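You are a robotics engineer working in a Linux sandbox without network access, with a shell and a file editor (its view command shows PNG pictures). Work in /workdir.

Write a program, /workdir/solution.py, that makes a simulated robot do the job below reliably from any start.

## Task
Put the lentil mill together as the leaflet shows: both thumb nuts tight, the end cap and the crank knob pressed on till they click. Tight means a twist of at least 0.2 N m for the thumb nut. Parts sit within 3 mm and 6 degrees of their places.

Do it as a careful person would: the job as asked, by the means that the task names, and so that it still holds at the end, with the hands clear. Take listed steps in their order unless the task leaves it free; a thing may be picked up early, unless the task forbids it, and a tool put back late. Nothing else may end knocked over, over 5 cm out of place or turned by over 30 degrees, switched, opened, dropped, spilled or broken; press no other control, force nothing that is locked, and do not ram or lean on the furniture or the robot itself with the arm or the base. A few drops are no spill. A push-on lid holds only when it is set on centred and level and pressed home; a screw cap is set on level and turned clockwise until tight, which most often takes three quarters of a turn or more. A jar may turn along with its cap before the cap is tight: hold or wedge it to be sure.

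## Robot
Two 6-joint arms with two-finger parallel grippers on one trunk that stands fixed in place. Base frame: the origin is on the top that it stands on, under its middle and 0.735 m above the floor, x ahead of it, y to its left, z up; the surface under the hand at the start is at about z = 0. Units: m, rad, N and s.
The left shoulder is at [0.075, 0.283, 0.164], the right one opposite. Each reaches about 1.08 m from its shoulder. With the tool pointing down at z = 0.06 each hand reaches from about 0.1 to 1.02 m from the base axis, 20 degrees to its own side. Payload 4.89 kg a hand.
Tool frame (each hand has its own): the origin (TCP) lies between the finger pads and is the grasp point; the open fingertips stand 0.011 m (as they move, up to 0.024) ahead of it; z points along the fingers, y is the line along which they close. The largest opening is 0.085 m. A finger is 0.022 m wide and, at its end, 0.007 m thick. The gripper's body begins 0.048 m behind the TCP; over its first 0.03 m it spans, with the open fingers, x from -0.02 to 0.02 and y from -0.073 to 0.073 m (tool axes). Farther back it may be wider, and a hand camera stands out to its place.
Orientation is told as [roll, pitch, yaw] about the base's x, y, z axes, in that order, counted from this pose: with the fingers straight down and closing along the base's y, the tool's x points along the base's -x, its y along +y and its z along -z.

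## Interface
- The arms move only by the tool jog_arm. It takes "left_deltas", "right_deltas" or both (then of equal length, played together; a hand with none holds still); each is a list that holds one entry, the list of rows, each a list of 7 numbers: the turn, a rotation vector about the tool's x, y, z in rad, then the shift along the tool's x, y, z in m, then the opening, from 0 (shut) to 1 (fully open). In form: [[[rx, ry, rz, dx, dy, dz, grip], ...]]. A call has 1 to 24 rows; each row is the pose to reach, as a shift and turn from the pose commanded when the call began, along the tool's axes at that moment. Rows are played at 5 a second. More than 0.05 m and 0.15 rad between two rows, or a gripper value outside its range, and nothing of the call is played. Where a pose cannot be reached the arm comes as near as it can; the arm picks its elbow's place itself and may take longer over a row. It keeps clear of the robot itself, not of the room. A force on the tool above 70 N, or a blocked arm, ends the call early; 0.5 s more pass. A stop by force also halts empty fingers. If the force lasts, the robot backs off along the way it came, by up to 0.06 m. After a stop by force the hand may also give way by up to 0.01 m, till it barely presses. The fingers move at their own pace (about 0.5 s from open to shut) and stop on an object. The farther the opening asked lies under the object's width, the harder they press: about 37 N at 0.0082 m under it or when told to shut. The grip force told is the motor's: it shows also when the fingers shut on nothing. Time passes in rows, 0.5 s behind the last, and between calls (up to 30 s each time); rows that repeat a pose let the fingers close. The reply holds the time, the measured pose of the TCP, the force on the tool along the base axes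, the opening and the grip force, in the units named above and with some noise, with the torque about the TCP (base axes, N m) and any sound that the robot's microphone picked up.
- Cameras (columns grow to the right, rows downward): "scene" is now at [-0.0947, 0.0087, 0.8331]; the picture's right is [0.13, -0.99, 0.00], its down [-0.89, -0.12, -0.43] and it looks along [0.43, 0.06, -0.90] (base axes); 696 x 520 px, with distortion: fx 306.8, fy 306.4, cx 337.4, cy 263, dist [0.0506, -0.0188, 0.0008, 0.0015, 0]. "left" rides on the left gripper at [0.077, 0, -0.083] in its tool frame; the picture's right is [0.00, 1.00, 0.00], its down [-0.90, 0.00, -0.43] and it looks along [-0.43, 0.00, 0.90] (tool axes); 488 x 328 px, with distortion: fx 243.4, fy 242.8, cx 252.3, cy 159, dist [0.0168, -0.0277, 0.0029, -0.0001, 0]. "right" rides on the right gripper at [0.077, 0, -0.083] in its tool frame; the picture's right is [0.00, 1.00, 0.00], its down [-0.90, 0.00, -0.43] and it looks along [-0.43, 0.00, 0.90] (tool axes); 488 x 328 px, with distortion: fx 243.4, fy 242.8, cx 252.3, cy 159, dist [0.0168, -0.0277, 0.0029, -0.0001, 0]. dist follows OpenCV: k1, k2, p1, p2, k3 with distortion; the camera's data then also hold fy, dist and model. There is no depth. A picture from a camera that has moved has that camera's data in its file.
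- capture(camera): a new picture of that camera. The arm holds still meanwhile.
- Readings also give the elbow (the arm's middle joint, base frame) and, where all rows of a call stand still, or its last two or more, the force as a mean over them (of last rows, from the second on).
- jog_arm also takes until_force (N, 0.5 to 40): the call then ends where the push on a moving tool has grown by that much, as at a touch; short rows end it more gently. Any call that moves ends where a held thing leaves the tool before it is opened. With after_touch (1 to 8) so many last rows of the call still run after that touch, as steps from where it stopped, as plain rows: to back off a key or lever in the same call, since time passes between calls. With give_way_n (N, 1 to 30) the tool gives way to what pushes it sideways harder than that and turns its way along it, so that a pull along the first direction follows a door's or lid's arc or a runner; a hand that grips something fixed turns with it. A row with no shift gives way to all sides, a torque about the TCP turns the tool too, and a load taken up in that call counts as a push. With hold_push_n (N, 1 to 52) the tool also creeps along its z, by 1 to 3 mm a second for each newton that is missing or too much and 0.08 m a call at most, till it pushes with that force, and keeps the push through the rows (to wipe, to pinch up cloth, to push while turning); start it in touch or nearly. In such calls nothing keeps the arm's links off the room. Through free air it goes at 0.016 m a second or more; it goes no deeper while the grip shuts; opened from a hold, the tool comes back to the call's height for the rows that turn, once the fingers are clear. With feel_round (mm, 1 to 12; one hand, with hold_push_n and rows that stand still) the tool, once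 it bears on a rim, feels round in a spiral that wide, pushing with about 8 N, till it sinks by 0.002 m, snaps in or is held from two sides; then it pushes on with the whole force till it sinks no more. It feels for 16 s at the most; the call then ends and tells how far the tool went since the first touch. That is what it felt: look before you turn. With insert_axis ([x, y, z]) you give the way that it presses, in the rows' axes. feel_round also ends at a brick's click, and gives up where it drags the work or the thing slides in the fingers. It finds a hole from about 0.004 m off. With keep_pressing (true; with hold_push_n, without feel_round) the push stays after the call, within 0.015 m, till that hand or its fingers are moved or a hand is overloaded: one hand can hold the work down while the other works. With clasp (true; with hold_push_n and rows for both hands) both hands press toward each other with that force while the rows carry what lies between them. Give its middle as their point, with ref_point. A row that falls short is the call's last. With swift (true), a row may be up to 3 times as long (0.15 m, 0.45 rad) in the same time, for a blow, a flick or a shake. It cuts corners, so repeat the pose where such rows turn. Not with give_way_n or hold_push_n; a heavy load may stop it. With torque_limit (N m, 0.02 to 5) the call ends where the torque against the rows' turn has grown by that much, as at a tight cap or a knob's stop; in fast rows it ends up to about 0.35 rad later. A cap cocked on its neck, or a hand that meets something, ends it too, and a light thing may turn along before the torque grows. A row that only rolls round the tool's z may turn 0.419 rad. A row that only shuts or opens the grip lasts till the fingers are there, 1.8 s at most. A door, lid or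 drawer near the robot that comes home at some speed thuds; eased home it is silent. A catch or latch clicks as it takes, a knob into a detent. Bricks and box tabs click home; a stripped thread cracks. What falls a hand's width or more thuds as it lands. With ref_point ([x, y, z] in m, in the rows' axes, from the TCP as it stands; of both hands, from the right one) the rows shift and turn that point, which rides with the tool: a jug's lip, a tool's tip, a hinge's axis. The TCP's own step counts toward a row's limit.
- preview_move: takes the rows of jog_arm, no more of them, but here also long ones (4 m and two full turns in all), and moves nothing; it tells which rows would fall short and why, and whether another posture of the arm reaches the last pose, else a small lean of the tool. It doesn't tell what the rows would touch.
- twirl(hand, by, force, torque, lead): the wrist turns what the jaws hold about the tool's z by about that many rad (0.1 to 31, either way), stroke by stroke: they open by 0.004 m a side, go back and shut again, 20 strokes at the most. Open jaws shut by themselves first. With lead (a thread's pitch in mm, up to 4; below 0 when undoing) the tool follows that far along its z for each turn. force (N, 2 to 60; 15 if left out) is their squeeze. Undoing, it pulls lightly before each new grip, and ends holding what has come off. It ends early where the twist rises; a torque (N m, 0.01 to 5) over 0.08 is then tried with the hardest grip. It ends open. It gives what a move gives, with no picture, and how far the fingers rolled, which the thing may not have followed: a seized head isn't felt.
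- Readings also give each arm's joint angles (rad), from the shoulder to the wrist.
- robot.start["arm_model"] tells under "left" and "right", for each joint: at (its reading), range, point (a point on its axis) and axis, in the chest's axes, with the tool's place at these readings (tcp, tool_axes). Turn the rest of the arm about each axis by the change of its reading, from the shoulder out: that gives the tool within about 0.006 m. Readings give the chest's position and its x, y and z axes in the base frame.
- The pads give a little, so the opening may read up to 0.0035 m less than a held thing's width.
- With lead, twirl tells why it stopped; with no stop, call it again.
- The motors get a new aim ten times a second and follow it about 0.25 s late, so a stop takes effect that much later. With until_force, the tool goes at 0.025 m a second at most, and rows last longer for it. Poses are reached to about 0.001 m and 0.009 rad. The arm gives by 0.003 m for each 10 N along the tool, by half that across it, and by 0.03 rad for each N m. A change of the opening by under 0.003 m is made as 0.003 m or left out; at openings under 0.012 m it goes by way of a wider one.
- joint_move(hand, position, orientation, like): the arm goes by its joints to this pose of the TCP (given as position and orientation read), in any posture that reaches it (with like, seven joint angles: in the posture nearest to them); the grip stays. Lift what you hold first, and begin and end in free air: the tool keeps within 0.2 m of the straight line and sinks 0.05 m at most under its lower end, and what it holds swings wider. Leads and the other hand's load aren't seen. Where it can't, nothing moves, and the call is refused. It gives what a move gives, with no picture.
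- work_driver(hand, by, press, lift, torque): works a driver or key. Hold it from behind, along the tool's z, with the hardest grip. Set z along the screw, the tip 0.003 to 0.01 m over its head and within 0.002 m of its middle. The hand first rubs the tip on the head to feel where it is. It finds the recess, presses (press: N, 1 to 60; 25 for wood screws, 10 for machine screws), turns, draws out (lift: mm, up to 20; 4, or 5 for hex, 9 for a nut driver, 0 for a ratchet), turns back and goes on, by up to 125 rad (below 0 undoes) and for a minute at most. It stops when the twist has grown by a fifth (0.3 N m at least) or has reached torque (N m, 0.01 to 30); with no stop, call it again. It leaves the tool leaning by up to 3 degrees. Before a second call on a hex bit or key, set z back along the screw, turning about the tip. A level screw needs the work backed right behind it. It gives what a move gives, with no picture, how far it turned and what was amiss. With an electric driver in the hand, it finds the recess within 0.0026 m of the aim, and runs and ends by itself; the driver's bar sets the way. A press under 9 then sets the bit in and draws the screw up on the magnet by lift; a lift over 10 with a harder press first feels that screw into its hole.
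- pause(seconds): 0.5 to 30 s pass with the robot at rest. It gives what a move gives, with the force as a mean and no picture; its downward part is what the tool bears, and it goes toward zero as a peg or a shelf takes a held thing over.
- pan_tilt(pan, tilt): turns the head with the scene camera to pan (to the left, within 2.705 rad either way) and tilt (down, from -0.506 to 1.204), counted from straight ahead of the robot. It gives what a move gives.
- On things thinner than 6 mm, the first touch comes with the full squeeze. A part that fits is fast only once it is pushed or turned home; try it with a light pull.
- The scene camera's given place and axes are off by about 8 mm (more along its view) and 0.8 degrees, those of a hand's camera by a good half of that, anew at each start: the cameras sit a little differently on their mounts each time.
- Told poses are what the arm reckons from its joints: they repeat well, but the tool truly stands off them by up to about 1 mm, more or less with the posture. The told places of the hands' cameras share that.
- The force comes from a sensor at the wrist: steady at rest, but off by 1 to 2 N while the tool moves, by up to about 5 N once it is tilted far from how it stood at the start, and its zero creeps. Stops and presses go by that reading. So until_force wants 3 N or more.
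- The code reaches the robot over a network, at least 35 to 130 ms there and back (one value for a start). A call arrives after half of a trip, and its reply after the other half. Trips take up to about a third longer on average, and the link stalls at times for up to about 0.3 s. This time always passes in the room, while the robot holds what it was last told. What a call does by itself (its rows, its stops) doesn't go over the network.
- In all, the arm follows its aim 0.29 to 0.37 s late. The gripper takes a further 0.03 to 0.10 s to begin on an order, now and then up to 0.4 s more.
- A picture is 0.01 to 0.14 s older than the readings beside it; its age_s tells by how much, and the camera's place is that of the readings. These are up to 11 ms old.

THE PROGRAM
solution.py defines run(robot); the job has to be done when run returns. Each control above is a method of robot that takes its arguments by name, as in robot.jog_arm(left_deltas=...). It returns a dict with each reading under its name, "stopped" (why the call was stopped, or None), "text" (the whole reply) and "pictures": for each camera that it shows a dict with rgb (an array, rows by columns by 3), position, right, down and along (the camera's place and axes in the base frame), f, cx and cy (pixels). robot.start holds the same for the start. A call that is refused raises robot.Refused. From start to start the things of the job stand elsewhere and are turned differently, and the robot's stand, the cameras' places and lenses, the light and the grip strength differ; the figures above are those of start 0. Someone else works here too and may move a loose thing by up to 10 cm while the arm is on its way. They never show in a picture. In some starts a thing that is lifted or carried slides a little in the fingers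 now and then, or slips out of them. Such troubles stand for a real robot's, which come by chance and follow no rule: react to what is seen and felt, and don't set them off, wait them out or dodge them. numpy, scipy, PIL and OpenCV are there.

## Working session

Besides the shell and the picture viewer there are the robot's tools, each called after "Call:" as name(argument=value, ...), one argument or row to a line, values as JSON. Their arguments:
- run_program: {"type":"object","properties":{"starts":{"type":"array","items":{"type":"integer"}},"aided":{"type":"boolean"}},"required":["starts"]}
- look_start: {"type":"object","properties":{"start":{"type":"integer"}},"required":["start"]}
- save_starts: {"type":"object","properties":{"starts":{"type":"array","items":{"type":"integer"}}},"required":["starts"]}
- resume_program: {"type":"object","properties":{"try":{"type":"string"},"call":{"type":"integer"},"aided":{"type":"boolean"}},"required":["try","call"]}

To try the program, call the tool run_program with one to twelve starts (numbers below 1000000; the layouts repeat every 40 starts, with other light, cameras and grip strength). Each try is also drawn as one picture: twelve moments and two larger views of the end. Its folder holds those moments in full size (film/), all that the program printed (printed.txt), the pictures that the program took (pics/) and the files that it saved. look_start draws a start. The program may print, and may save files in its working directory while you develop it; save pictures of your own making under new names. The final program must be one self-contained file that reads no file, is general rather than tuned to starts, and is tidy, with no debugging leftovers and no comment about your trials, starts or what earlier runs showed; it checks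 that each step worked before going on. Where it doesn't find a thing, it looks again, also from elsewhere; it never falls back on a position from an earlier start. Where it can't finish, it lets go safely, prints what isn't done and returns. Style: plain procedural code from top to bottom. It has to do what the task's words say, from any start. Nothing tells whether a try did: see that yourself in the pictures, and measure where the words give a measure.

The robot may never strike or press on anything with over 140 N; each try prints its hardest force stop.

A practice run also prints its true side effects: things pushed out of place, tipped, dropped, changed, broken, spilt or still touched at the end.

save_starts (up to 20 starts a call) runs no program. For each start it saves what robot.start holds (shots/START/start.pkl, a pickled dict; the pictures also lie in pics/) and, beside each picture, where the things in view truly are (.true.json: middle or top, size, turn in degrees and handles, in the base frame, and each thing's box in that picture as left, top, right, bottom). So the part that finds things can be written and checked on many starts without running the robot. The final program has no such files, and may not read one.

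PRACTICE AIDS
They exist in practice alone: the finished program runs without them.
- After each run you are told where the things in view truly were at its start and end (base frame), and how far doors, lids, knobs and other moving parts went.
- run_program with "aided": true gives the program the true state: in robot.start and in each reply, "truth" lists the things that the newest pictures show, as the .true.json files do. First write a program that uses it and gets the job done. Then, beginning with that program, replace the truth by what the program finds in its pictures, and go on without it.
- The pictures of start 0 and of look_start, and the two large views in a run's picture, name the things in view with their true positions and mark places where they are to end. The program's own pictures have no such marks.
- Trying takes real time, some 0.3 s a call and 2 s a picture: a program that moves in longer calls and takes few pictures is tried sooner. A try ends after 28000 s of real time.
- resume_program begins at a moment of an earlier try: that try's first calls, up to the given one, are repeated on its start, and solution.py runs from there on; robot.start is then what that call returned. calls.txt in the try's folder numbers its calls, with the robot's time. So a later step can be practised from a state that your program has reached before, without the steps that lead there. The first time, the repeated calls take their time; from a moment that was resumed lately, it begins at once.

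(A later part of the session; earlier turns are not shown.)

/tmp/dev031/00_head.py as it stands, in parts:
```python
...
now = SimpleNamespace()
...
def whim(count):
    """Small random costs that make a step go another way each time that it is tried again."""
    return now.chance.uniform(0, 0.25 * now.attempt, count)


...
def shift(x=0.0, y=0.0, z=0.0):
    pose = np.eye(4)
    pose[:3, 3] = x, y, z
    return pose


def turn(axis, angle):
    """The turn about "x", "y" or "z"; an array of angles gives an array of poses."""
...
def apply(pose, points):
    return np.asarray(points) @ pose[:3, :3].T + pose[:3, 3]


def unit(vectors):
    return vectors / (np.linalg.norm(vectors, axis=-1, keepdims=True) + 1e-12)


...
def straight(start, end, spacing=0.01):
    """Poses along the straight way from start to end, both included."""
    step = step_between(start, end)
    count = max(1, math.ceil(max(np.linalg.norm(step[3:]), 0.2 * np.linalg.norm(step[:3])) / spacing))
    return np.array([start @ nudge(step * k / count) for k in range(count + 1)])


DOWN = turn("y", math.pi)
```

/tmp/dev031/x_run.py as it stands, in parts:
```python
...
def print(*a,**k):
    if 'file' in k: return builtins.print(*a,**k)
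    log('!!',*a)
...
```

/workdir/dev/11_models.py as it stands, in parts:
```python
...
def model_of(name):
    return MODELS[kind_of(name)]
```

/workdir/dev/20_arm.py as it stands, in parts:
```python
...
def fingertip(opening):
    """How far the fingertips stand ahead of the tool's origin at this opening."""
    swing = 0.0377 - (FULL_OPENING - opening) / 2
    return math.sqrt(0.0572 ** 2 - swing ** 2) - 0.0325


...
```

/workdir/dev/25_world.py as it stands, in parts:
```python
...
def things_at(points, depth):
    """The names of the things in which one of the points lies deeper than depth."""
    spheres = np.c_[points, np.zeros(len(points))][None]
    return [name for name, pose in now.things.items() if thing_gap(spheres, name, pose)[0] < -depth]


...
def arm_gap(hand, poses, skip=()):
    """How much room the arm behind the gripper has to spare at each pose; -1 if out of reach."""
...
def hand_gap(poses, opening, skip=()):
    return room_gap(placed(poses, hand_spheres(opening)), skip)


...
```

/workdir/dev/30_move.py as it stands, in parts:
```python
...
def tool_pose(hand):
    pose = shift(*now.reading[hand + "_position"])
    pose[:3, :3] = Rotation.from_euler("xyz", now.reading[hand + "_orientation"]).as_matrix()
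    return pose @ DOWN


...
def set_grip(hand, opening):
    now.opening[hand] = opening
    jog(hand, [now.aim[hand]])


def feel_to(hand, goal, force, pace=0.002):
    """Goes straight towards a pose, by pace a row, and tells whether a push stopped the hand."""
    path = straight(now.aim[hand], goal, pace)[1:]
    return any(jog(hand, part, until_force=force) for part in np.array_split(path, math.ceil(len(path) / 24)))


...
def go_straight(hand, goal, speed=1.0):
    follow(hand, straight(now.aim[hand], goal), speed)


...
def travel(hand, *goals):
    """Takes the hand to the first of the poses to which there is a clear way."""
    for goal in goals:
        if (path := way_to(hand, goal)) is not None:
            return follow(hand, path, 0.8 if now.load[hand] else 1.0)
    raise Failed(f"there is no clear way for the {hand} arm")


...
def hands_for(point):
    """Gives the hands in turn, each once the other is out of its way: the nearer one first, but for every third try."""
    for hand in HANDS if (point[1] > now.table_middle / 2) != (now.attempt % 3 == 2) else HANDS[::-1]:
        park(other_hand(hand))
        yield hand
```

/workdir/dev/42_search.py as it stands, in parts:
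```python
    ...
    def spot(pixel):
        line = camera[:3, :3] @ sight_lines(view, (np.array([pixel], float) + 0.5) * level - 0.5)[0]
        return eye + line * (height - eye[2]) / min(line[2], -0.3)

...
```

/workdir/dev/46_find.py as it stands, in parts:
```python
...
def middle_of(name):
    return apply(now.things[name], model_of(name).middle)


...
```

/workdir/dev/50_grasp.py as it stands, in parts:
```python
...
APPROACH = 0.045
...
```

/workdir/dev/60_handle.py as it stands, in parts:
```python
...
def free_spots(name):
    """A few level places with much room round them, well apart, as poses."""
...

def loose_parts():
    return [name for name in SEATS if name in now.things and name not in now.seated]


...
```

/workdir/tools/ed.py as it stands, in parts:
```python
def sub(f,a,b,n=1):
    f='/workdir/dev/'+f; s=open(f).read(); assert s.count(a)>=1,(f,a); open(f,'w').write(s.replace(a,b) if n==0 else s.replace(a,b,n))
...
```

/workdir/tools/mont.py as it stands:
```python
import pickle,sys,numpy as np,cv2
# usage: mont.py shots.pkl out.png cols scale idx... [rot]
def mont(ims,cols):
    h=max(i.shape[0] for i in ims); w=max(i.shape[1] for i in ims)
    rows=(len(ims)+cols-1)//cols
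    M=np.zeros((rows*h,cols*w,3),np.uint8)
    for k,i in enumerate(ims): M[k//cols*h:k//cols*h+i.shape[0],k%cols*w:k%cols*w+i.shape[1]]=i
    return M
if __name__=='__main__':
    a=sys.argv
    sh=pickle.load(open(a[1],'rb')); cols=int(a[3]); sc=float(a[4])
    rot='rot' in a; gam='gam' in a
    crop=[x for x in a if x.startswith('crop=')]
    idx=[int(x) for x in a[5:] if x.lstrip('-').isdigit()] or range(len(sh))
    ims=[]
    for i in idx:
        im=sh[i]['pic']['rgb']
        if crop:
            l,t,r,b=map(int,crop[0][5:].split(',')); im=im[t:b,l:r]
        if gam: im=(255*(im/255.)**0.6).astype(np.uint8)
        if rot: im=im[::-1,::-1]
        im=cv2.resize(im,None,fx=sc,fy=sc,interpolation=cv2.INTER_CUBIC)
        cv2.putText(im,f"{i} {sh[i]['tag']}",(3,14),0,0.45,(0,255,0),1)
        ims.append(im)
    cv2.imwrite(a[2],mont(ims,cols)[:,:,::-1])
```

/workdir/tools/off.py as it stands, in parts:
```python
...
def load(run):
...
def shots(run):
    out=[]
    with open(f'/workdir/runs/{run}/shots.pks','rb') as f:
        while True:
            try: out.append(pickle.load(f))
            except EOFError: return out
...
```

```bash
cd /workdir && cat dev/11_models.py dev/12_rest.py dev/42_search.py
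```

```text
def grip(width, low, high, turns=(0,), half=0.0, y=0.0):
    """Where fingers can hold a part: on two sides a width apart, from height low to high.

    They close along the part's y, turned by one of the turns (degrees) and as its symmetry allows.
    Flat sides reach half to either side of the middle; round ones are touched along a line.
    """
    frames = shift(0, y * MM, (low + high) / 2 * MM) @ turn("z", np.radians(turns))
    return SimpleNamespace(width=width * MM, frames=frames, half=np.array([half, (high - low) / 2]) * MM,
                           tilts=range(-165, 181, 15))


def end_grip(length, half):
    """Where fingers can hold a lying part by its two ends."""
    frames = shift(z=length / 2 * MM) @ turn("x", np.radians([90, -90]))
    return SimpleNamespace(width=length * MM, frames=frames, half=np.array([half, half]) * MM, tilts=range(0, 60, 15))


# Each frame has z up as assembled. The body's x runs from stud to stud, its y away from the slot.
# The symmetry is the number of turns about z that leave a part as it is (ROUND for any turn).
ROUND = 24
MODELS = {
    "body": model(
        [block(-95, 95, -100, 60, 0, 6), block(-85, 85, -50, 50, 6, 68.4), prism(hexagon(60), 68.4, 76.6),
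         *[lathe((7.9, 68.4), (7.9, 94.3), x=x) for x in (-71, 71)],
         *[lathe((3, 94.3), (3, 111.3), x=x) for x in (-71, 71)]],
        [on_top(hexagon(50.7), 76.6), (lying(level(rectangle(-28.6, 28.6, 8, 45.6), -50)), (0, -1, 0))],
        spacing=3),
    "drawer": model(
        [block(-28, 28, 0, 88, 0, 36), block(-30, 30, -6.7, 0, 0, 41.7), lying(lathe((4, -14), (4, -6.7), y=24)),
         lying(lathe((6.3, -25.6), (7.8, -24.1), (7.8, -15.6), (6.3, -14.1), y=24))],
        [on_top(rectangle(-23.8, 23.8, 4.2, 83.8), 36)], spacing=2.5, rests=[(0, 90), (0, -90), (184, 0)],
        grips=[grip(56, 4, 36, (90, 270), half=14, y=y) for y in (19, 44)]),
    "spindle": model(
        [lathe((4, 0), (4, 15)), lathe((8, 15), (8, 19)), prism(hexagon(9), 19, 109.3),
         lathe((3.4, 109.3), (3.4, 121), (2.4, 122))], symmetry=6, rests=[(92, 0), (0, 92)],
        grips=[grip(9, 68, 92, [30], half=2.5), grip(9, 48, 72, [30], half=2.5), grip(10, 60, 84, [0, 15, 45])]),
    "cone": model(
        [lathe((16.5, 0), (16.5, 9.4), (9.7, 23.2))], [on_top(hexagon(9.2), 23.2), underneath(hexagon(9.6), 0)],
        symmetry=6, rests=[(0, 90), (0, 116), (0, 180)], grips=[grip(33, 0, 9.4, range(0, 60, 15)), end_grip(23.2, 6)]),
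    "ring": model(
        [prism(hexagon(50), 0, 26)], [on_top(circle(21.4), 26), underneath(circle(21.4), 0)],
        spacing=2, symmetry=6, reversible=True, rests=[(0, 90)], grips=[grip(50, 10, 26, [30], half=14)]),
    "hopper": model(
        [prism([(83, 12), (28, 28), (-28, 28), (-83, 12), (-83, -12), (-28, -28), (28, -28), (83, -12)], 0, 5),
         lathe((24.8, 5), (34, 28), (34, 44))],
        [on_top(circle(30.3), 44), on_top(circle(10.8), 44), on_top(circle(7), 44),
         on_top(circle(3.2, 71, sides=12), 5), on_top(circle(3.2, -71, sides=12), 5)],
        spacing=2.5, symmetry=2, rests=[(78, 0), (180, 0)], grips=[grip(68, 28, 44, range(0, 180, 15))]),
    "nut": model(
        [lathe((7, 0), (7, 14.5)), lathe((12.4, 14.5), (12.4, 24), (10.8, 26.5))], [underneath(circle(3.8), 0)],
        symmetry=ROUND, rests=[(0, 70), (0, 90), (0, 180)],
        grips=[grip(24.6, 14.5, 24.5), grip(14, 0, 12), end_grip(26.5, 5)]),
    "sleeve": model(
        [lathe((9, 0), (9, 12))], [on_top(circle(5.9), 12), underneath(circle(5.9), 0)],
        symmetry=ROUND, reversible=True, rests=[(0, 90)], grips=[grip(18, 0, 12), end_grip(12, 6)]),
    "crank": model(
        [lathe((10, 0), (10, 12)), block(0, 75, -5.9, 5.9, 0, 6.8), lathe((9, 0), (9, 7.4), x=75),
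         lathe((3.8, 7.4), (3.8, 21), x=75)], [on_top(hexagon(9.5), 12), underneath(hexagon(9.5), 0)],
        rests=[(90, 0), (-90, 0), (0, 186)], grips=[grip(20, 0, 12, range(0, 360, 15))]),
    "knob": model(
        [lathe((9, 0), (9.2, 20)), lathe((8.2, 14.2), (13.6, 24), (13.6, 34), (9, 40))], [underneath(circle(4.2), 0)],
        symmetry=ROUND, rests=[(0, 79), (0, 90), (0, 180)], grips=[grip(27, 24, 34), end_grip(40, 6)]),
    "cap": model(
        [lathe((8, 0), (8, 16), (5, 19))], [underneath(circle(4), 0)],
        symmetry=ROUND, rests=[(0, 90), (0, 135), (0, 180)], grips=[grip(16, 0, 16), end_grip(19, 5)]),
    "holder": model([lathe((13, 0), (13, 15))], symmetry=ROUND),
    "board": model([block(-135, 135, -150, 150, 0, 10)], spacing=6, symmetry=2),
    "leaflet": model(
        [np.array([(x, y, z) for x in (-210, 210) for y, z in ((0, 0), (134, 265), (193, 0))], float)], spacing=6),
    "clutter": model([block(130, 700, -900, 900, 0, 135),
                      lying(prism([(490, 0), (625, 270), (740, 270), (740, 0)], -900, 900))], spacing=100),
}

# Where each part belongs, in the body's frame.
SEATS = {
    "drawer": shift(0, -0.05, 0.008), "spindle": shift(z=0.0525), "cone": shift(z=0.0715), "ring": shift(z=0.068),
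    "hopper": shift(z=0.094), "nut 1": shift(-0.071, 0, 0.099), "nut 2": shift(0.071, 0, 0.099),
    "sleeve": shift(z=0.138), "crank": shift(z=0.15), "knob": shift(0.075, 0, 0.1575), "cap": shift(z=0.162),
}


def kind_of(name):
    """Things of one kind are named by the kind and a number, as "nut 2"."""
    return name.split()[0]


def model_of(name):
    return MODELS[kind_of(name)]


def alike(name, pose):
    """All poses in which a part is as it is at this one."""
    shape = model_of(name)
    poses = pose @ turn("z", np.arange(shape.symmetry) * 2 * math.pi / shape.symmetry)
    if shape.reversible:
        poses = np.concatenate([poses, poses @ shift(z=2 * shape.middle[2]) @ turn("x", math.pi)])
    return poses


# ---------------------------------------------------------------------------------------------
# Searching pictures for things
# ---------------------------------------------------------------------------------------------

DIRECTIONS = 8
UNSEEN = 0.2

# The colours of things, as the ranges of three logarithms: how much redder and how much bluer than
# the table they are, and how much brighter than what lies round them.
RED = [(0.4, 3), (-0.1, 0.7), (-4, 4)]
BRASS = [(-0.25, 0.45), (-3, -0.3), (-4, 4)]
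WOOD = [(-0.12, 0.22), (-0.42, -0.09), (-4, 4)]
WHITE = [(-0.28, -0.08), (0.17, 0.4), (-0.5, 4)]
BLACK = [(-0.42, -0.1), (0.2, 0.5), (-4, -0.9)]
DULL_STEEL = [(-0.5, 0.08), (-0.08, 0.5), (-4, -0.25)]
SHINY_STEEL = [(-0.27, -0.04), (0.1, 0.36), (-4, 4)]
COLOURS = {"hopper": [RED], "nut": [BRASS], "sleeve": [BRASS], "drawer": [WOOD], "knob": [WOOD], "cap": [WHITE],
           "crank": [BLACK], "spindle": [SHINY_STEEL], "cone": [DULL_STEEL, SHINY_STEEL], "ring": [DULL_STEEL, SHINY_STEEL]}


def colour_map(view, kind):
    """How well each pixel has the colour of a kind of thing, from 0 to 1."""
    if kind not in view.matches:
        red, green, blue = np.moveaxis(np.log(cv2.blur(view.colour, (3, 3)) + 8), -1, 0)
        around = cv2.resize(cv2.medianBlur(view.colour[::4, ::4, 1].astype(np.uint8), 27), tuple(view.size))
        hues = np.dstack([red - green, blue - green, green - np.log(around + 8.0)]) - [*now.tint[view.camera], 0]
        misses = [((np.maximum(0, np.maximum(low - hues, hues - high)) / [0.05, 0.05, 0.12]) ** 2).sum(axis=2)
                  for low, high in map(np.transpose, COLOURS.get(kind, [[(-9, 9)] * 3]))]
        view.matches[kind] = np.exp(-np.min(misses, axis=0)).astype(np.float32)
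        if kind == "spindle":
            view.matches[kind][board_rims(view)] *= 0.15
    return view.matches[kind]


def board_rims(view):
    """A mask of the mill's plate and of the boards' edges, which look much like a lying spindle."""
    whole, rims = MODELS["board"].solids[0], silhouette(view, MODELS["body"].solids[:1], now.things["body"])
    for board in boards():
        outer, top = (silhouette(view, [solid], now.things[board]).astype(np.uint8) for solid in (whole, whole[4:]))
        rims |= cv2.dilate(outer, np.ones((5, 5))) > cv2.erode(top, np.ones((5, 5)))
    return rims


def silhouette(view, solids, pose):
    """A mask of the pixels that convex solids at a pose cover."""
    mask = np.zeros(view.colour.shape[:2], np.uint8)
    for corners in solids:
        points = apply(inverse(camera_pose(view)) @ pose, corners)
        points = (points[:, None] + (points[None] - points[:, None]) / 2).reshape(-1, 3) if len(points) < 9 else points
        points = points[points[:, 2] > 0.01]
        if len(points) > 2:
            cv2.fillConvexPoly(mask, cv2.convexHull(to_pixels(view, points).round().astype(np.int32)), 1)
    return mask > 0


def covered(view, names):
    """A mask of the pixels that show the robot or one of the named things."""
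    coarse = np.stack(np.meshgrid(*(np.arange(1.5, size, 4) for size in view.size)), axis=-1)
    lines = sight_lines(view, coarse.reshape(-1, 2))
    reach = view.told[2, 3] / np.maximum(0.3, -lines @ view.told[2, :3])
    mask = behind_robot(view, lines * reach[:, None]).reshape(coarse.shape[:2]).astype(np.uint8)
    mask = cv2.resize(mask, tuple(view.size), interpolation=cv2.INTER_NEAREST)
    for name in names:
        mask |= silhouette(view, model_of(name).solids, now.things[name])
    return cv2.dilate(mask, np.ones((3, 3))) > 0


def clue_maps(view, kind, level, hidden):
    """Maps (0 to 255) of the picture shrunk by level: one for each direction of edges, then the colour's."""
    def shrunk(image):
        height, width = np.array(image.shape[:2]) // level
        return cv2.resize(image[:height * level, :width * level], (width, height), interpolation=cv2.INTER_AREA)

    slopes = shading(shrunk(view.colour))
    maps = np.array([edge_strength(*slopes, math.cos(angle), math.sin(angle))[0]
                     for angle in np.arange(DIRECTIONS) * math.pi / DIRECTIONS] + [shrunk(colour_map(view, kind))])
    maps[:, shrunk(hidden.astype(np.float32)) > 0.3] = UNSEEN
    return (255 * maps).astype(np.uint8)


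def edge_direction(runs):
    """Which of the edge maps holds edges that run like these."""
    return np.round(np.arctan2(-runs[..., 0], runs[..., 1]) / math.pi * DIRECTIONS).astype(int) % DIRECTIONS


@functools.cache
def templates(kind, slant, distance, tipped):
    """A thing in each of its rests and turns, as an eye above the x axis sees it at this slant.

    Gives the poses, the upright ones about the thing's middle, and for each the points and tangents
    of its outline and some points inside it.
    Tipped adds the poses in which a round part can lean against something.
    """
    shape = MODELS[kind]
    rests = list(shape.rests)
    if tipped and shape.symmetry >= 6:
        rests += list(turn("y", np.radians([20, 40, 60, 105, 150])))
    eye = distance * np.array([math.sin(slant), 0, math.cos(slant)])
    poses = []
    for rest in rests:
        count = 48 if shape.radius > 0.03 else 24
        turns = np.arange(max(1, count // shape.symmetry) if abs(rest[2, 2]) > 0.999 else count) * 2 * math.pi / count
        rest = shift(*-apply(rest, shape.middle)) @ rest
        rise = -apply(rest, shape.corners)[:, 2].min() - shape.middle[2]
        poses += list(shift(*eye * rise / eye[2]) @ turn("z", turns) @ rest)
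    points, tangents = [], []
    for pose in poses:
        shown = facing(shape, apply(inverse(pose), eye))
        runs = shape.tangents[shown] @ pose[:3, :3].T
        lengths = np.cumsum(np.linalg.norm(np.cross(runs, eye), axis=1) * shape.lengths[shown])
        chosen = np.searchsorted(lengths, (np.arange(48) + 0.5) / 48 * lengths[-1])
        points.append(apply(pose, shape.points[shown[chosen]]))
        tangents.append(runs[chosen])
    return np.array(poses), np.array(points), np.array(tangents), np.array([apply(pose, shape.inside) for pose in poses])


def merit(edges, colour):
    """How well a thing suits, from the shares of its outline and of its area that look right."""
    return edges * np.minimum(1, 0.15 + 1.2 * colour)


def search(kind, view, hidden, wanted, tipped=False, count=4):
    """The upright poses, and the others, at which a kind of thing suits a picture best, with their scores.

    The picture is gone through tile by tile; wanted(point) tells where its middle may be.
    """
    shape, camera = MODELS[kind], camera_pose(view)
    eye, height = camera[:3, 3], shape.middle[2] + 0.005
    usual = (eye[2] - height) / max(0.5, -camera[2, 2])
    grain = min(shape.radius / 16, np.ptp(shape.corners, axis=0).min() / 9)
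    level = int(np.clip(round(view.focal[0] * grain / usual), 1, 6))
    tile = int(np.clip(1.2 * usual / shape.middle[2], 6, 16))
    margin = 64
    maps = np.pad(clue_maps(view, kind, level, hidden), ((0, 0), (margin,) * 2, (margin,) * 2),
                  constant_values=round(255 * UNSEEN))
    windows = np.lib.stride_tricks.sliding_window_view(maps, (tile, tile), axis=(1, 2))
    coloured = ndimage.maximum_filter(ndimage.uniform_filter(maps[-1], 3), tile + 12) > 128

    def spot(pixel):
        line = camera[:3, :3] @ sight_lines(view, (np.array([pixel], float) + 0.5) * level - 0.5)[0]
        return eye + line * (height - eye[2]) / min(line[2], -0.3)

    def mean_over(layer, pixels):
        column, row = np.moveaxis(((pixels + 0.5) / level - 0.5).round().astype(int) - tile // 2 + margin, -1, 0)
        values = windows[layer, np.clip(row, 0, windows.shape[1] - 1), np.clip(column, 0, windows.shape[2] - 1)]
        return values.sum(axis=1, dtype=np.uint16).reshape(len(pixels), -1) / np.float32(255 * pixels.shape[1])

    found = [[], []]
    for corner in itertools.product(*(range(0, size // level, tile) for size in view.size)):
        centre = np.array(corner) + tile // 2
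        if not coloured[centre[1] + margin, centre[0] + margin] or not wanted(point := spot(centre)):
            continue
        back = eye - point
        frame = shift(*point) @ turn("z", math.atan2(back[1], back[0]))
        slant = round(math.acos(unit(back)[2]) / 0.2) * 0.2
        poses, points, tangents, inside = templates(kind, slant, round(usual, 1), tipped)
        local = inverse(camera) @ frame
        pixels = to_pixels(view, apply(local, points))
        runs = to_pixels(view, apply(local, points + MM * tangents)) - pixels
        scores = merit(mean_over(edge_direction(runs), pixels), mean_over(-1, to_pixels(view, apply(local, inside))))
        upright = poses[:, 2, 2] > 0.999
        for group, members in zip(found, (np.flatnonzero(upright), np.flatnonzero(~upright))):
            for k in members[np.argsort(-scores[members].max(axis=1))[:4]]:
                step = divmod(scores[k].argmax(), tile)[::-1]
                group.append((scores[k].max(), np.add(corner, step), frame @ poses[k], point))
    best = [[], []]
    for group, kept in zip(found, best):
        for score, pixel, pose, point in sorted(group, key=lambda entry: -entry[0])[:100]:
            pose = shift(*spot(pixel) - point) @ pose
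            if len(kept) < count and not any(is_same(kind, pose, other) for _, other in kept):
                kept.append((score, pose))
    return best


def is_same(kind, pose, other, slack=0.008, angle=0.5):
    """Whether two poses of a thing are nearly one, as far as its symmetry lets them be told apart."""
    shape = MODELS[kind]
    if np.linalg.norm(apply(pose, shape.middle) - apply(other, shape.middle)) > slack:
        return False
    traces = (alike(kind, pose)[:, :3, :3] * other[:3, :3]).sum(axis=(1, 2))
    return traces.max() > 1 + 2 * math.cos(angle)
```

```bash
cd /workdir && cat dev/40_see.py; cat tools/plan.py tools/fake.py tools/digest.py tools/ed.py
```

```text
# ---------------------------------------------------------------------------------------------
# Seeing: matching the models' edges to pictures
# ---------------------------------------------------------------------------------------------

# A hand camera in its tool's frame: x along the picture's rows, y down its columns, z ahead.
CAMERA = shift(0.0766, 0, -0.0835) @ turn("y", -0.4445) @ turn("z", math.pi / 2)


def shading(colour):
    """A picture's slopes along its rows and down its columns, and its local brightness."""
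    smooth = cv2.GaussianBlur(colour, (0, 0), 0.7)
    across, down = (cv2.Sobel(smooth, cv2.CV_32F, *order, scale=1 / 8) for order in ((1, 0), (0, 1)))
    return across, down, cv2.GaussianBlur(colour.mean(axis=2), (0, 0), 2) + 25


def make_view(camera, picture):
    """A picture with its camera's data and the spheres round those parts of the robot that it shows."""
    told = np.eye(4)
    told[:3] = np.array([picture[key] for key in ("right", "down", "along", "position")]).T
    colour = picture["rgb"].astype(np.float32)
    spheres = [MAST_SPHERES[:-8]]
    for hand in HANDS:
        tool = told @ inverse(CAMERA) if hand == camera else tool_pose(hand)
        gripper = hand_spheres(max(0.0, now.reading[hand + "_gripper_width"])).copy()
        gripper[gripper[:, 3] == 0.012, 3] += 0.004
        spheres.append(placed(tool[None], gripper[gripper[:, 2] > -0.07] if hand == camera else gripper)[0])
        spheres += [link[0] for link in arm_spheres(hand, joint_angles(hand)[None])]
    spheres = np.vstack(spheres)
    x, y, z = apply(inverse(told), spheres[:, :3]).T
    radius = spheres[:, 3]
    ahead = (radius > 0) & (z > 1.5 * radius) & (np.hypot(x, y) < 1.5 * z + 2 * radius)
    return SimpleNamespace(
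        camera=camera, told=told, colour=colour, lens=picture["dist"], size=np.array(colour.shape[1::-1]),
        focal=np.array([picture["f"], picture["fy"]]), centre=np.array([picture["cx"], picture["cy"]]),
        shading=shading(colour), matches={}, robot=spheres[ahead])


def take_view(camera):
    return make_view(camera, record(now.robot.capture(camera=camera))["pictures"][camera])


def camera_pose(view):
    return view.told @ now.mount[view.camera]


def to_pixels(view, points):
    """Where points, given in the camera's frame, show in the picture."""
    k1, k2, p1, p2 = view.lens[:4]
    x, y = np.moveaxis(points[..., :2] / np.maximum(points[..., 2:], 1e-3), -1, 0)
    square = np.minimum(x * x + y * y, 2.4)
    grow = 1 + k1 * square + k2 * square ** 2
    return np.stack([x * grow + 2 * p1 * x * y + p2 * (square + 2 * x * x),
                     y * grow + p1 * (square + 2 * y * y) + 2 * p2 * x * y], axis=-1) * view.focal + view.centre


def sight_lines(view, pixels):
    """The directions, in the camera's frame, in which it sees these pixels."""
    lines = np.c_[(pixels - view.centre) / view.focal, np.ones(len(pixels))]
    for _ in range(4):
        lines[:, :2] += (pixels - to_pixels(view, lines)) / view.focal
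    return lines


def sample(image, pixels, method=cv2.INTER_CUBIC):
    pixels = pixels.astype(np.float32)
    return cv2.remap(image, pixels[..., 0], pixels[..., 1], method, borderMode=cv2.BORDER_REPLICATE)


def behind_solids(shape, points, eye):
    """Which points the shape hides from the eye; all are given in the shape's frame."""
    depth = points @ shape.planes[:, :3].T + shape.planes[:, 3] + 0.3 * MM
    slope = (eye - points) @ shape.planes[:, :3].T + 1e-12
    crossing = -depth / slope
    enter = np.maximum.reduceat(np.where(slope < 0, crossing, 0), shape.plane_starts, axis=1)
    leave = np.minimum.reduceat(np.where(slope > 0, crossing, 1), shape.plane_starts, axis=1)
    return (np.maximum(enter, 0) < np.minimum(leave, 1)).any(axis=1)


def behind_robot(view, points):
    """Which points, given in the camera's frame, the robot hides."""
    centres = apply(inverse(camera_pose(view)), view.robot[:, :3])
    distance = np.linalg.norm(points, axis=1, keepdims=True)
    towards = (points / distance) @ centres.T
    along = np.minimum(towards, distance)
    miss = (centres ** 2).sum(axis=1) - 2 * along * towards + along ** 2
    return (miss < (view.robot[:, 3] + 0.9 * MM) ** 2).any(axis=1)


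def in_sight(view, points):
    """Which points, given in the camera's frame, are in the picture and not behind the robot."""
    pixels = to_pixels(view, points)
    return np.all((pixels > 3) & (pixels < view.size - 4), axis=1) & (points[:, 2] > 0.02) & ~behind_robot(view, points)


def shows(view, points):
    """Which points, given in the base frame, are in sight."""
    return in_sight(view, apply(inverse(camera_pose(view)), np.reshape(points, (-1, 3))))


def tints(view, points):
    """How much redder and how much bluer than green the picture is at points of the base frame."""
    pixels = to_pixels(view, apply(inverse(camera_pose(view)), points))
    column, row = np.clip(pixels.round().astype(int), 0, view.size - 1).T
    red, green, blue = np.log(cv2.blur(view.colour, (3, 3))[row, column] + 8).T
    return np.c_[red - green, blue - green]


def behind_things(points, eye, skip):
    """Which points, given in the base frame, other known things hide from the eye."""
    hidden = np.zeros(len(points), bool)
    middle = points.mean(axis=0)
    spread = np.linalg.norm(points - middle, axis=1).max()
    for name, pose in now.things.items():
        shape = model_of(name)
        offset = apply(pose, shape.middle) - middle
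        ray = unit(eye - middle)
        if name not in skip and np.linalg.norm(offset - max(0, offset @ ray) * ray) < shape.radius + spread:
            local = inverse(pose)
            hidden |= behind_solids(shape, apply(local, points), apply(local, eye))
    return hidden


def facing(shape, eye):
    """The numbers of the edge points that show from an eye, given in the shape's frame."""
    faces = [((eye - shape.points) * normals).sum(axis=1) > 0 for normals in (shape.first, shape.second)]
    shown = np.flatnonzero(np.where(shape.sharp, faces[0] | faces[1], faces[0] ^ faces[1]))
    return shown[~behind_solids(shape, shape.points[shown], eye)]


def outline(view, name, pose):
    """The numbers of a thing's edge points that show when it has this pose in the camera's frame."""
    shape, camera = model_of(name), camera_pose(view)
    shown = facing(shape, inverse(pose)[:3, 3])
    shown = shown[in_sight(view, apply(pose, shape.points[shown]))]
    if len(shown):
        shown = shown[~behind_things(apply(camera @ pose, shape.points[shown]), camera[:3, 3], [name])]
    return shown


def drawn(view, shape, pose, shown):
    """The pixels of edge points, the edges' normals there, and their lengths in pixels."""
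    points = shape.points[shown]
    pixels = to_pixels(view, apply(pose, points))
    run = to_pixels(view, apply(pose, points + shape.tangents[shown] * shape.lengths[shown, None])) - pixels
    return pixels, unit(run[:, ::-1] * [1, -1]), np.linalg.norm(run, axis=1)


def edge_strength(across, down, light, nx, ny):
    """How clear an edge with the normal (nx, ny) is in a shading, from 0 to 1, and its slope."""
    slope = np.linalg.norm(across * nx + down * ny, axis=2)
    sideways = np.linalg.norm(across * ny - down * nx, axis=2)
    contrast = np.maximum(0, slope - sideways) / light
    return contrast ** 2 / (contrast ** 2 + 0.06 ** 2), slope


def find_edges(view, pixels, normals, reach):
    """For each pixel, the best edge within reach along its normal, and how clear that is."""
    offsets = np.arange(-reach - 0.5, reach + 0.6, 0.5)
    lines = pixels[:, None] + offsets[:, None] * normals[:, None]
    clear, slope = edge_strength(*(sample(image, lines) for image in view.shading), *normals.T[..., None, None])
    before, here, after = slope[:, :-2], slope[:, 1:-1], slope[:, 2:]
    merit = ((here >= before) & (here > after)) * clear[:, 1:-1] * np.sqrt(here)
    best = (merit * np.exp(-1.5 * (offsets[1:-1] / reach) ** 2)).argmax(axis=1)
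    pick = np.arange(len(pixels)), best
    fine = 0.25 * (after - before)[pick] / np.maximum(1e-3, (2 * here - before - after)[pick])
    found = pixels + (offsets[1:-1][best] + np.clip(fine, -0.25, 0.25))[:, None] * normals
    return found, clear[:, 1:-1][pick] * (merit[pick] > 0)


def find_outline(view, pixels, normals, reach):
    """The pixels shifted and scaled all alike to where their edges are clearest, and how clear that is."""
    steps = np.stack(np.meshgrid(*[np.arange(-reach, reach + 1, 2.0)] * 2), axis=-1).reshape(-1, 2)
    some = slice(None, None, 1 + len(pixels) // 80)
    fits = []
    for growth in (0, -0.025, 0.025, -0.05, 0.05):
        grown = pixels + growth * (pixels - pixels.mean(axis=0))
        shadings = (sample(image, grown[some, None] + steps, cv2.INTER_NEAREST) for image in view.shading)
        clear = edge_strength(*shadings, *normals[some].T[..., None, None])[0].mean(axis=0)
        fits.append((grown + steps[clear.argmax()], np.full(len(pixels), clear.max())))
    return max(fits, key=lambda fit: fit[1][0])


def fit_edges(sightings, spread, reaches):
    """Finds the values that bring the models' edges onto the pictures' edges.

    sightings(values) lists (view, name, pose in that camera's frame); the values are expected
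    within spread of zero. Returns them and the share of the outline that was found.
    """
    spread = np.asarray(spread, float)
    values, share = np.zeros(len(spread)), 0.0
    for reach in reaches:
        matches = []
        for view, name, pose in sightings(values):
            shown = outline(view, name, pose)
            if len(shown) < 8:
                matches.append(None)
                continue
            pixels, normals, lengths = drawn(view, model_of(name), pose, shown)
            found = (find_outline if reach > 8 else find_edges)(view, pixels, normals, reach)
            matches.append((shown, normals, np.minimum(lengths, 6), *found))
        if not any(matches):
            return values, 0.0
        lengths, clear = (np.concatenate([match[k] for match in matches if match]) for k in (2, 4))

        def misses(values):
            return np.concatenate([
                ((to_pixels(view, apply(pose, model_of(name).points[match[0]])) - match[3]) * match[1]).sum(axis=1)
                for (view, name, pose), match in zip(sightings(values), matches) if match])

        miss = misses(values)
        jacobian = np.array([misses(values + 0.001 * step) - miss for step in np.diag(spread)]).T / 0.001
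        change = np.zeros(len(spread))
        for scale in np.geomspace(reach, np.clip(reach / 5, 0.35, 3), 5):
            weight = 0.5 * lengths * clear / (1 + ((miss + jacobian @ change) / scale) ** 2) ** 2
            normal = (jacobian.T * weight) @ jacobian + np.eye(len(spread))
            change = -np.linalg.solve(normal, (jacobian.T * weight) @ miss + values / spread)
        values = values + change * spread
        share = (lengths * clear * np.exp(-(miss + jacobian @ change) ** 2 / 1.0)).sum() / lengths.sum()
    return values, share


def moved(shape, pose, step):
    """The pose after a step in the base's axes that turns about the shape's middle."""
    middle = apply(pose, shape.middle)
    return shift(*middle) @ nudge(step) @ shift(*-middle) @ pose


def refine(name, pose, views, spread, reaches=(4, 3, 2, 1.5), pivot=None):
    """The pose of a thing that suits the views best, and the share of its outline that shows.

    The spread is told in the frame of the pivot, or else in the base's axes about the thing's middle.
    """
    pivot = shift(*apply(pose, model_of(name).middle)) if pivot is None else pivot
    cameras, local = [inverse(camera_pose(view)) for view in views], inverse(pivot) @ pose

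    def sightings(step):
        trial = pivot @ nudge(step) @ local
        return [(view, name, camera @ trial) for view, camera in zip(views, cameras)]

    step, share = fit_edges(sightings, spread, reaches)
    return pivot @ nudge(step) @ local, share


# whole job with a kinematic robot and perfect perception
exec(open('/workdir/tools/fake.py').read())
from truth import layout
def world(n):
    T=layout(n)
    for run in glob.glob(f'/workdir/runs/0*_start{n}'):
        if run[14:17] in('009','010','024','025'):
            S=shots(run[14:]) if os.path.exists(run+'/shots.pks') else pickle.load(open(run+'/shots.pkl','rb')) if os.path.exists(run+'/shots.pkl') else []
            T+=[t for s in S[:15] for t in s.get('truth') or [] if 'size' in t]
    W={}; rng=np.random.default_rng(n); U=[]
    for t in sorted(T,key=lambda t:('board' not in t['name'],-t['centre'][1])):
        if any(u['name']==t['name'] and np.linalg.norm(np.subtract(u['centre'],t['centre']))<0.02 for u in U): continue
        U.append(t); k=NAMES[t['name']]; name=k if k not in('nut','board') else k+(' 2' if k+' 1' in W else ' 1'); c=np.array(t['centre']); yaw=np.radians(t['yaw']); d=rng.uniform(0,6.28)
        if k=='board': c[2]=0.005
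        if 3<t['tilt']<60:
            e=[(np.abs(apply(inverse(W[b]),c))[:2]-[.135,.15],W[b]) for b in W if 'board' in b]
            if e:
                o,B=min(e,key=lambda e:abs(e[0].max())); a=o.argmax(); v=B[:3,a]*np.sign(apply(inverse(B),c)[a]); d=math.atan2(v[1],v[0])
        W[name]=shift(*c)@turn('z',d)@turn('y',np.radians(t['tilt']))@turn('z',yaw-d)@shift(*-MODELS[k].middle)
    if 'spindle' not in W and 'board 1' in W: W['spindle']=W['board 1']@shift(.08,0,.01)
    W['holder']=shift(*W['spindle'][:2,3],0.01)
    return W
if os.path.exists('/workdir/tools/worlds.pkl'): WORLDS=pickle.load(open('/workdir/tools/worlds.pkl','rb'))
else: WORLDS={n:world(n) for n in range(40)}; pickle.dump(WORLDS,open('/workdir/tools/worlds.pkl','wb'))
def take_view(c): L['pics']+=1; return SimpleNamespace(told=tool_pose(c)@CAMERA,camera=c)
def best_fit(name,*a,**k):
    P=now.things[name]; low=apply(P,model_of(name).corners)[:,2].min()
    return shift(z=0.0034 if name in L['moved'] and (low<-0.002 or 0.005<low<0.008) else 0)@P,0.7
likeness=lambda *a:0.7; settled=lambda n,p,v:(p,0.7); refine=lambda n,p,*a,**k:(p,0.7); shows=lambda v,p:np.ones(1); has_hold=lambda *a:True; mill_seen=lambda v:now.things["body"]
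crank_seen=lambda v:(seat_of("crank"),.7); _is_at=is_at; is_at=lambda n,s,h=None: bool(h) and _is_at(n,s,h)
def log(*a):
    if a[0]=='aside': L['moved'].append(a[1]); print('[%s %s %d>%d]'%(a[1],a[2][0],math.degrees(a[4]),math.degrees(a[5])),end=' ')
    if a[0]=='pregrasp' and a[-1]>4.5: print('(%s %.1f)'%(a[1],a[-1]),end=' ')
_print=print
def job(n):
    global L; L={'pics':0,'moved':[]}; t0=time.time()
    init(Fake(n)); now.things=dict(WORLDS[n]); now.surveyed=True; now.mount={c:np.eye(4) for c in('left','right','scene')}
    nap=[t for m in os.listdir('/workdir/shots') if int(m)%40==n for f in glob.glob(f'/workdir/shots/{m}/pics/*.true.json') for t in json.load(open(f))['things'] if t['name']=='napkin']
    now.table_middle=(nap[0]['centre'][1]+0.594 if nap else round(now.things['leaflet'][1,3]/0.05)*0.05)-0.01
    print(n,end=': '); persist(clear_hands)
    for step in STEPS[1:]:
        name=step[1] if len(step)>1 else 'drawer' if 'drawer' in step[0].__name__ else 'knob'
        if name not in now.things or name in('knob','cap') and 'crank' not in now.things: print('-'+name,end=' '); continue
        if not persist(*step): print('FAILED',end=' '); break
    persist(clear_hands); print('%dp %.0f/%.0fs'%(L['pics'],now.robot.t,time.time()-t0),flush=True)
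import json
if len(sys.argv)>1:
    for n in ([int(a) for a in sys.argv[2:]] or list(range(40)))[int(sys.argv[1])::2]: job(n)
# kinematic stand-in for the robot: checks planning offline (no pictures but the start ones)
exec(open('/workdir/tools/off.py').read())
class Fake:
    class Refused(Exception): pass
    def __init__(s,n):
        s.start=pickle.load(open(f'/workdir/shots/{n}/start.pkl','rb')); s.r=dict(s.start); now.reading=s.r; s.pose={h:tool_pose(h) for h in HANDS}; s.t=0
    def reply(s):
        r={'stopped':None,'text':'','clock':s.t,'heard':'snap'}
        for h in HANDS:
            P=s.pose[h]; r[h+'_position']=P[:3,3]; r[h+'_orientation']=Rotation.from_matrix((P@DOWN)[:3,:3]).as_euler('xyz')
            r[h+'_joint angles']=np.insert(joints_for(h,P[None])[0][0],2,0)
        return r
    def jog_arm(s,**k):
        for h in HANDS:
            if h+'_deltas' in k: rows=k[h+'_deltas'][0]; s.pose[h]=s.pose[h]@nudge(np.array(rows[-1][:6])); s.t+=0.2*len(rows)+0.6
        return s.reply()
    def twirl(s,**k): s.t+=25; return {**s.reply(),'stopped':'torque'}
    def preview_move(s,**k): return {'text':'every row is in reach'}
    def pan_tilt(s,**k): return s.reply()
    def capture(s,camera): return {'pictures':s.start['pictures']}
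class Spy:
    def __new__(c,r): return r
# per step: seconds (cpu), pushes p, watches w, failures !
import sys,re,glob
for run in sys.argv[1:]:
  for d in sorted(glob.glob(f'/workdir/runs/{run}*')):
    out=[]; t0=0; c0=0; p=w=f=0
    for l in open(d+'/log.txt'):
        m=re.match(r'\[(\d+) (\d+)s\] (.*)',l)
        if not m: continue
        t=int(m[2]); x=m[3]
        p+=x.startswith('push'); f+=x.startswith('!!'); w+=bool(re.match(r'load \S+( \d)? 2 False',x)) and not re.match(r'load nut 2 1 ',x)
        if x.startswith('checkpoint'):
            tag=x.split()[1]; c=int(x.split()[3])
            out.append('%s %d%s%s%s'%(tag.replace('put_on_','').replace('press_on_','').replace('tighten_nut','t').replace('start_','').replace('_drawer','').replace('_hands','').replace('_crank','')[:4],t-t0,'p%d'%p*(p>1),'w'*w,'!'*f)); t0=t; c0=c; p=w=f=0
    print(d.split('start')[1],' '.join(out),'cpu',c0)
def sub(f,a,b,n=1):
    f='/workdir/dev/'+f; s=open(f).read(); assert s.count(a)>=1,(f,a); open(f,'w').write(s.replace(a,b) if n==0 else s.replace(a,b,n))
def cut(f,a,b,new):
    f='/workdir/dev/'+f; s=open(f).read(); i=s.index(a); j=s.index(b,i) if b else len(s); open(f,'w').write(s[:i]+new+s[j:])
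```

```bash
cd /workdir && ls runs | grep -i "start34"; python3 - <<'E'
import pickle,numpy as np,glob
for f in glob.glob('runs/*start34/shots.pkl'):
    S=pickle.load(open(f,'rb'))
    for s in S:
        p=s.get('pic') or s
        print(f,s.get('cam'),(p['rgb'].min(axis=2)>245).mean().round(2),p['rgb'].mean().round(0))
E
cat tools/off.py; cat tools/build.sh tools/two.sh
```

```text
010_start34
runs/010_start34/shots.pkl right 0.69 218.0
runs/010_start34/shots.pkl right 0.6 210.0
runs/010_start34/shots.pkl right 0.6 214.0
runs/010_start34/shots.pkl right 0.65 211.0
runs/010_start34/shots.pkl left 0.0 93.0
runs/010_start34/shots.pkl left 0.0 101.0
runs/010_start34/shots.pkl left 0.0 86.0
runs/010_start34/shots.pkl left 0.0 87.0
import glob,pickle,sys,time
for f in sorted(glob.glob('/workdir/dev/[0-9]*.py')): exec(compile(open(f).read(),f,'exec'))
exec(open('/workdir/dev/x_lib.py').read())
sys.path.insert(0,'/workdir/tools')
from mont import mont
np.set_printoptions(precision=2,suppress=True,linewidth=170)
def load(run):
    sh=pickle.load(open(f'/workdir/runs/{run}/shots.pkl','rb')); TR.clear()
    now.mount={c:np.eye(4) for c in('left','right','scene')}; now.things={}; now.load={h:None for h in HANDS}
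    vs=[]
    for s in sh:
        now.reading=s['reading']; v=make_view(s['cam'],s['pic']); v.tag=s['tag']; v.reading=s['reading']; vs.append(v)
        for t in s.get('truth') or []:
            if 'size' in t: TR[(t['name'],tuple(t['centre']))]=t
    return vs
def overlay(view,shape,pose,size=300,pad=1.25,both=False,text='',gam=0.6):
    C=inverse(camera_pose(view))@pose
    sh=facing(shape,inverse(C)[:3,3]); sh=sh[in_sight(view,apply(C,shape.points[sh]))]; px=to_pixels(view,apply(C,shape.points[sh])); al=to_pixels(view,apply(C,shape.corners))
    c=(al.min(0)+al.max(0))/2; r=np.ptp(al,axis=0).max()/2*pad+3; k=size/(2*r)
    M=np.array([[k,0,size/2-k*c[0]],[0,k,size/2-k*c[1]]])
    im=cv2.warpAffine(view.colour,M,(size,size),flags=cv2.INTER_CUBIC)
    im=(255*(np.clip(im,0,255)/255.)**gam).astype('u1')
    for p in px@M[:,:2].T+M[:,2]: cv2.circle(im,(int(p[0]*4),int(p[1]*4)),3,(0,255,0),-1,cv2.LINE_AA,2)
    im=im[::-1,::-1].copy(); cv2.putText(im,text,(2,12),0,0.42,(255,0,255),1)
    return im
def show(ims,cols,f='a'): cv2.imwrite(f'/workdir/pics/{f}.png',mont(ims,cols)[:,:,::-1])
def shots(run):
    out=[]
    with open(f'/workdir/runs/{run}/shots.pks','rb') as f:
        while True:
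            try: out.append(pickle.load(f))
            except EOFError: return out
def state(s):
    now.reading=s['reading']; now.things=dict(s['things']); now.mount=s['mount']; now.load={h:l and SimpleNamespace(**l) for h,l in s['load'].items()}
    now.tint=s.get('tint'); now.table_middle=s.get('middle'); now.seated=s.get('seated'); now.surveyed=True; now.chance=np.random.default_rng(0); now.attempt=0; now.missed=[]
    now.opening={h:s['reading'][h+'_gripper_width'] for h in HANDS}
    v=make_view(s['cam'],s['pic']); v.tag=s['tag']; v.call=s['call']; return v
#!/bin/bash
cd /workdir; cat dev/[0-9]*.py "$@" > solution.py; python3 -m py_compile solution.py
#!/bin/bash
export MALLOC_MMAP_THRESHOLD_=1000000000 MALLOC_TRIM_THRESHOLD_=1000000000 OMP_NUM_THREADS=1 OPENBLAS_NUM_THREADS=1; cd /workdir; f=$1; shift
python3 $f 0 "$@" > /tmp/a.txt 2>&1 & python3 $f 1 "$@" > /tmp/b.txt 2>&1; wait; cat /tmp/a.txt /tmp/b.txt
```

```bash
cd /workdir && python3 - <<'E'
exec(open('tools/ed.py').read())
# shove and shared push
sub('60_handle.py','def loose_parts():','''def push_with_fingers(name, strokes):
    """Pushes a part with the shut fingers along the first of the strokes (start, end) that a hand can make.

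    Gives the pose at which the tool stopped, or None if no stroke is possible.
    """
    for hand in hands_for(middle_of(name)):
        for start, end in strokes:
            poses = np.array([start @ shift(z=-APPROACH), *straight(start, end), end @ shift(z=-APPROACH)])
            gaps = hand_gap(poses[:2], 0.0).min(), hand_gap(poses, 0.0, [name]).min()
            if min(gaps) > 0.002 and arm_gap(hand, poses).min() > 0.003:
                set_grip(hand, 0.0)
                travel(hand, poses[0])
                if not feel_to(hand, start, 6, 0.004):
                    feel_to(hand, end, 8, 0.003)
                reached = tool_pose(hand)
                go_straight(hand, shift(*0.004 * unit((start - end)[:3, 3])) @ reached)
                go_straight(hand, now.aim[hand] @ shift(z=-APPROACH))
                return reached
    return None


def shove(name):
    """Pushes a part that cannot be gripped where it lies towards more room; tells whether it could."""
    middle, corners = middle_of(name), apply(now.things[name], model_of(name).corners)
    aims = [spot[:3, 3] - middle for spot in free_spots(name)] + [middle_of("body") - middle]
    angles = math.atan2(aims[0][1], aims[0][0]) + np.radians(np.arange(-160, 181, 20))
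    strokes = []
    for angle in angles[np.argsort(np.abs(np.arange(-8, 10)) / 8 + 2 * whim(18))]:
        way = turn("z", angle)[:3, 0]
        swept = np.vstack([corners + way * length + [0, 0, 0.002] for length in (0.015, 0.03, 0.045)])
        if set(things_at(swept, 0.0)) <= {name}:
            rear = ((corners - middle) @ way).min()
            for height, slant, side in itertools.product((0.003, 0.013), (0, 0.35, -0.35, 0.7, -0.7), (-1, 1)):
                if height < corners[:, 2].max() - 0.002:
                    pusher = (shift(*middle[:2], height + 0.011 * abs(math.sin(slant))) @ turn("z", angle + side * math.pi / 2)
                              @ turn("y", slant) @ DOWN @ shift(z=-fingertip(0)))
                    strokes.append([shift(*way * (rear + length)) @ pusher for length in (-0.016, 0.035)])
    reached = push_with_fingers(name, strokes)
    if reached is not None:
        now.things[name] = shift(*unit(reached[:2, 3] - middle[:2]) * 0.0) @ now.things[name]
    return reached is not None


def loose_parts():''')
E
python3 - <<'E'
import pickle,numpy as np,glob
# saturation of normal cameras over all pictures of run 031
for d in sorted(glob.glob('/workdir/runs/031*')):
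    mx={}
    with open(d+'/shots.pks','rb') as f:
        while True:
            try: s=pickle.load(f)
            except EOFError: break
            mx[s['cam']]=max(mx.get(s['cam'],0),(s['pic']['rgb'].min(axis=2)>245).mean().round(2))
    print(d[-7:],mx)
E
```

```text
_start1 {'scene': 0, 'right': np.float64(0.01), 'left': np.float64(0.01)}
start11 {'scene': np.float64(0.01), 'right': 0, 'left': 0}
start13 {'scene': 0, 'right': 0, 'left': 0}
start14 {'scene': 0, 'right': 0, 'left': np.float64(0.01)}
start19 {'scene': np.float64(0.01), 'right': 0, 'left': np.float64(0.01)}
_start2 {'scene': 0, 'right': 0, 'left': 0}
_start3 {'scene': np.float64(0.01), 'right': 0, 'left': 0}
start30 {'scene': np.float64(0.01), 'right': 0, 'left': np.float64(0.03)}
_start5 {'scene': 0, 'right': 0, 'left': 0}
_start6 {'scene': np.float64(0.01), 'right': np.float64(0.04), 'left': 0}
_start7 {'scene': np.float64(0.03), 'right': 0, 'left': 0}
_start8 {'scene': np.float64(0.01)}
```

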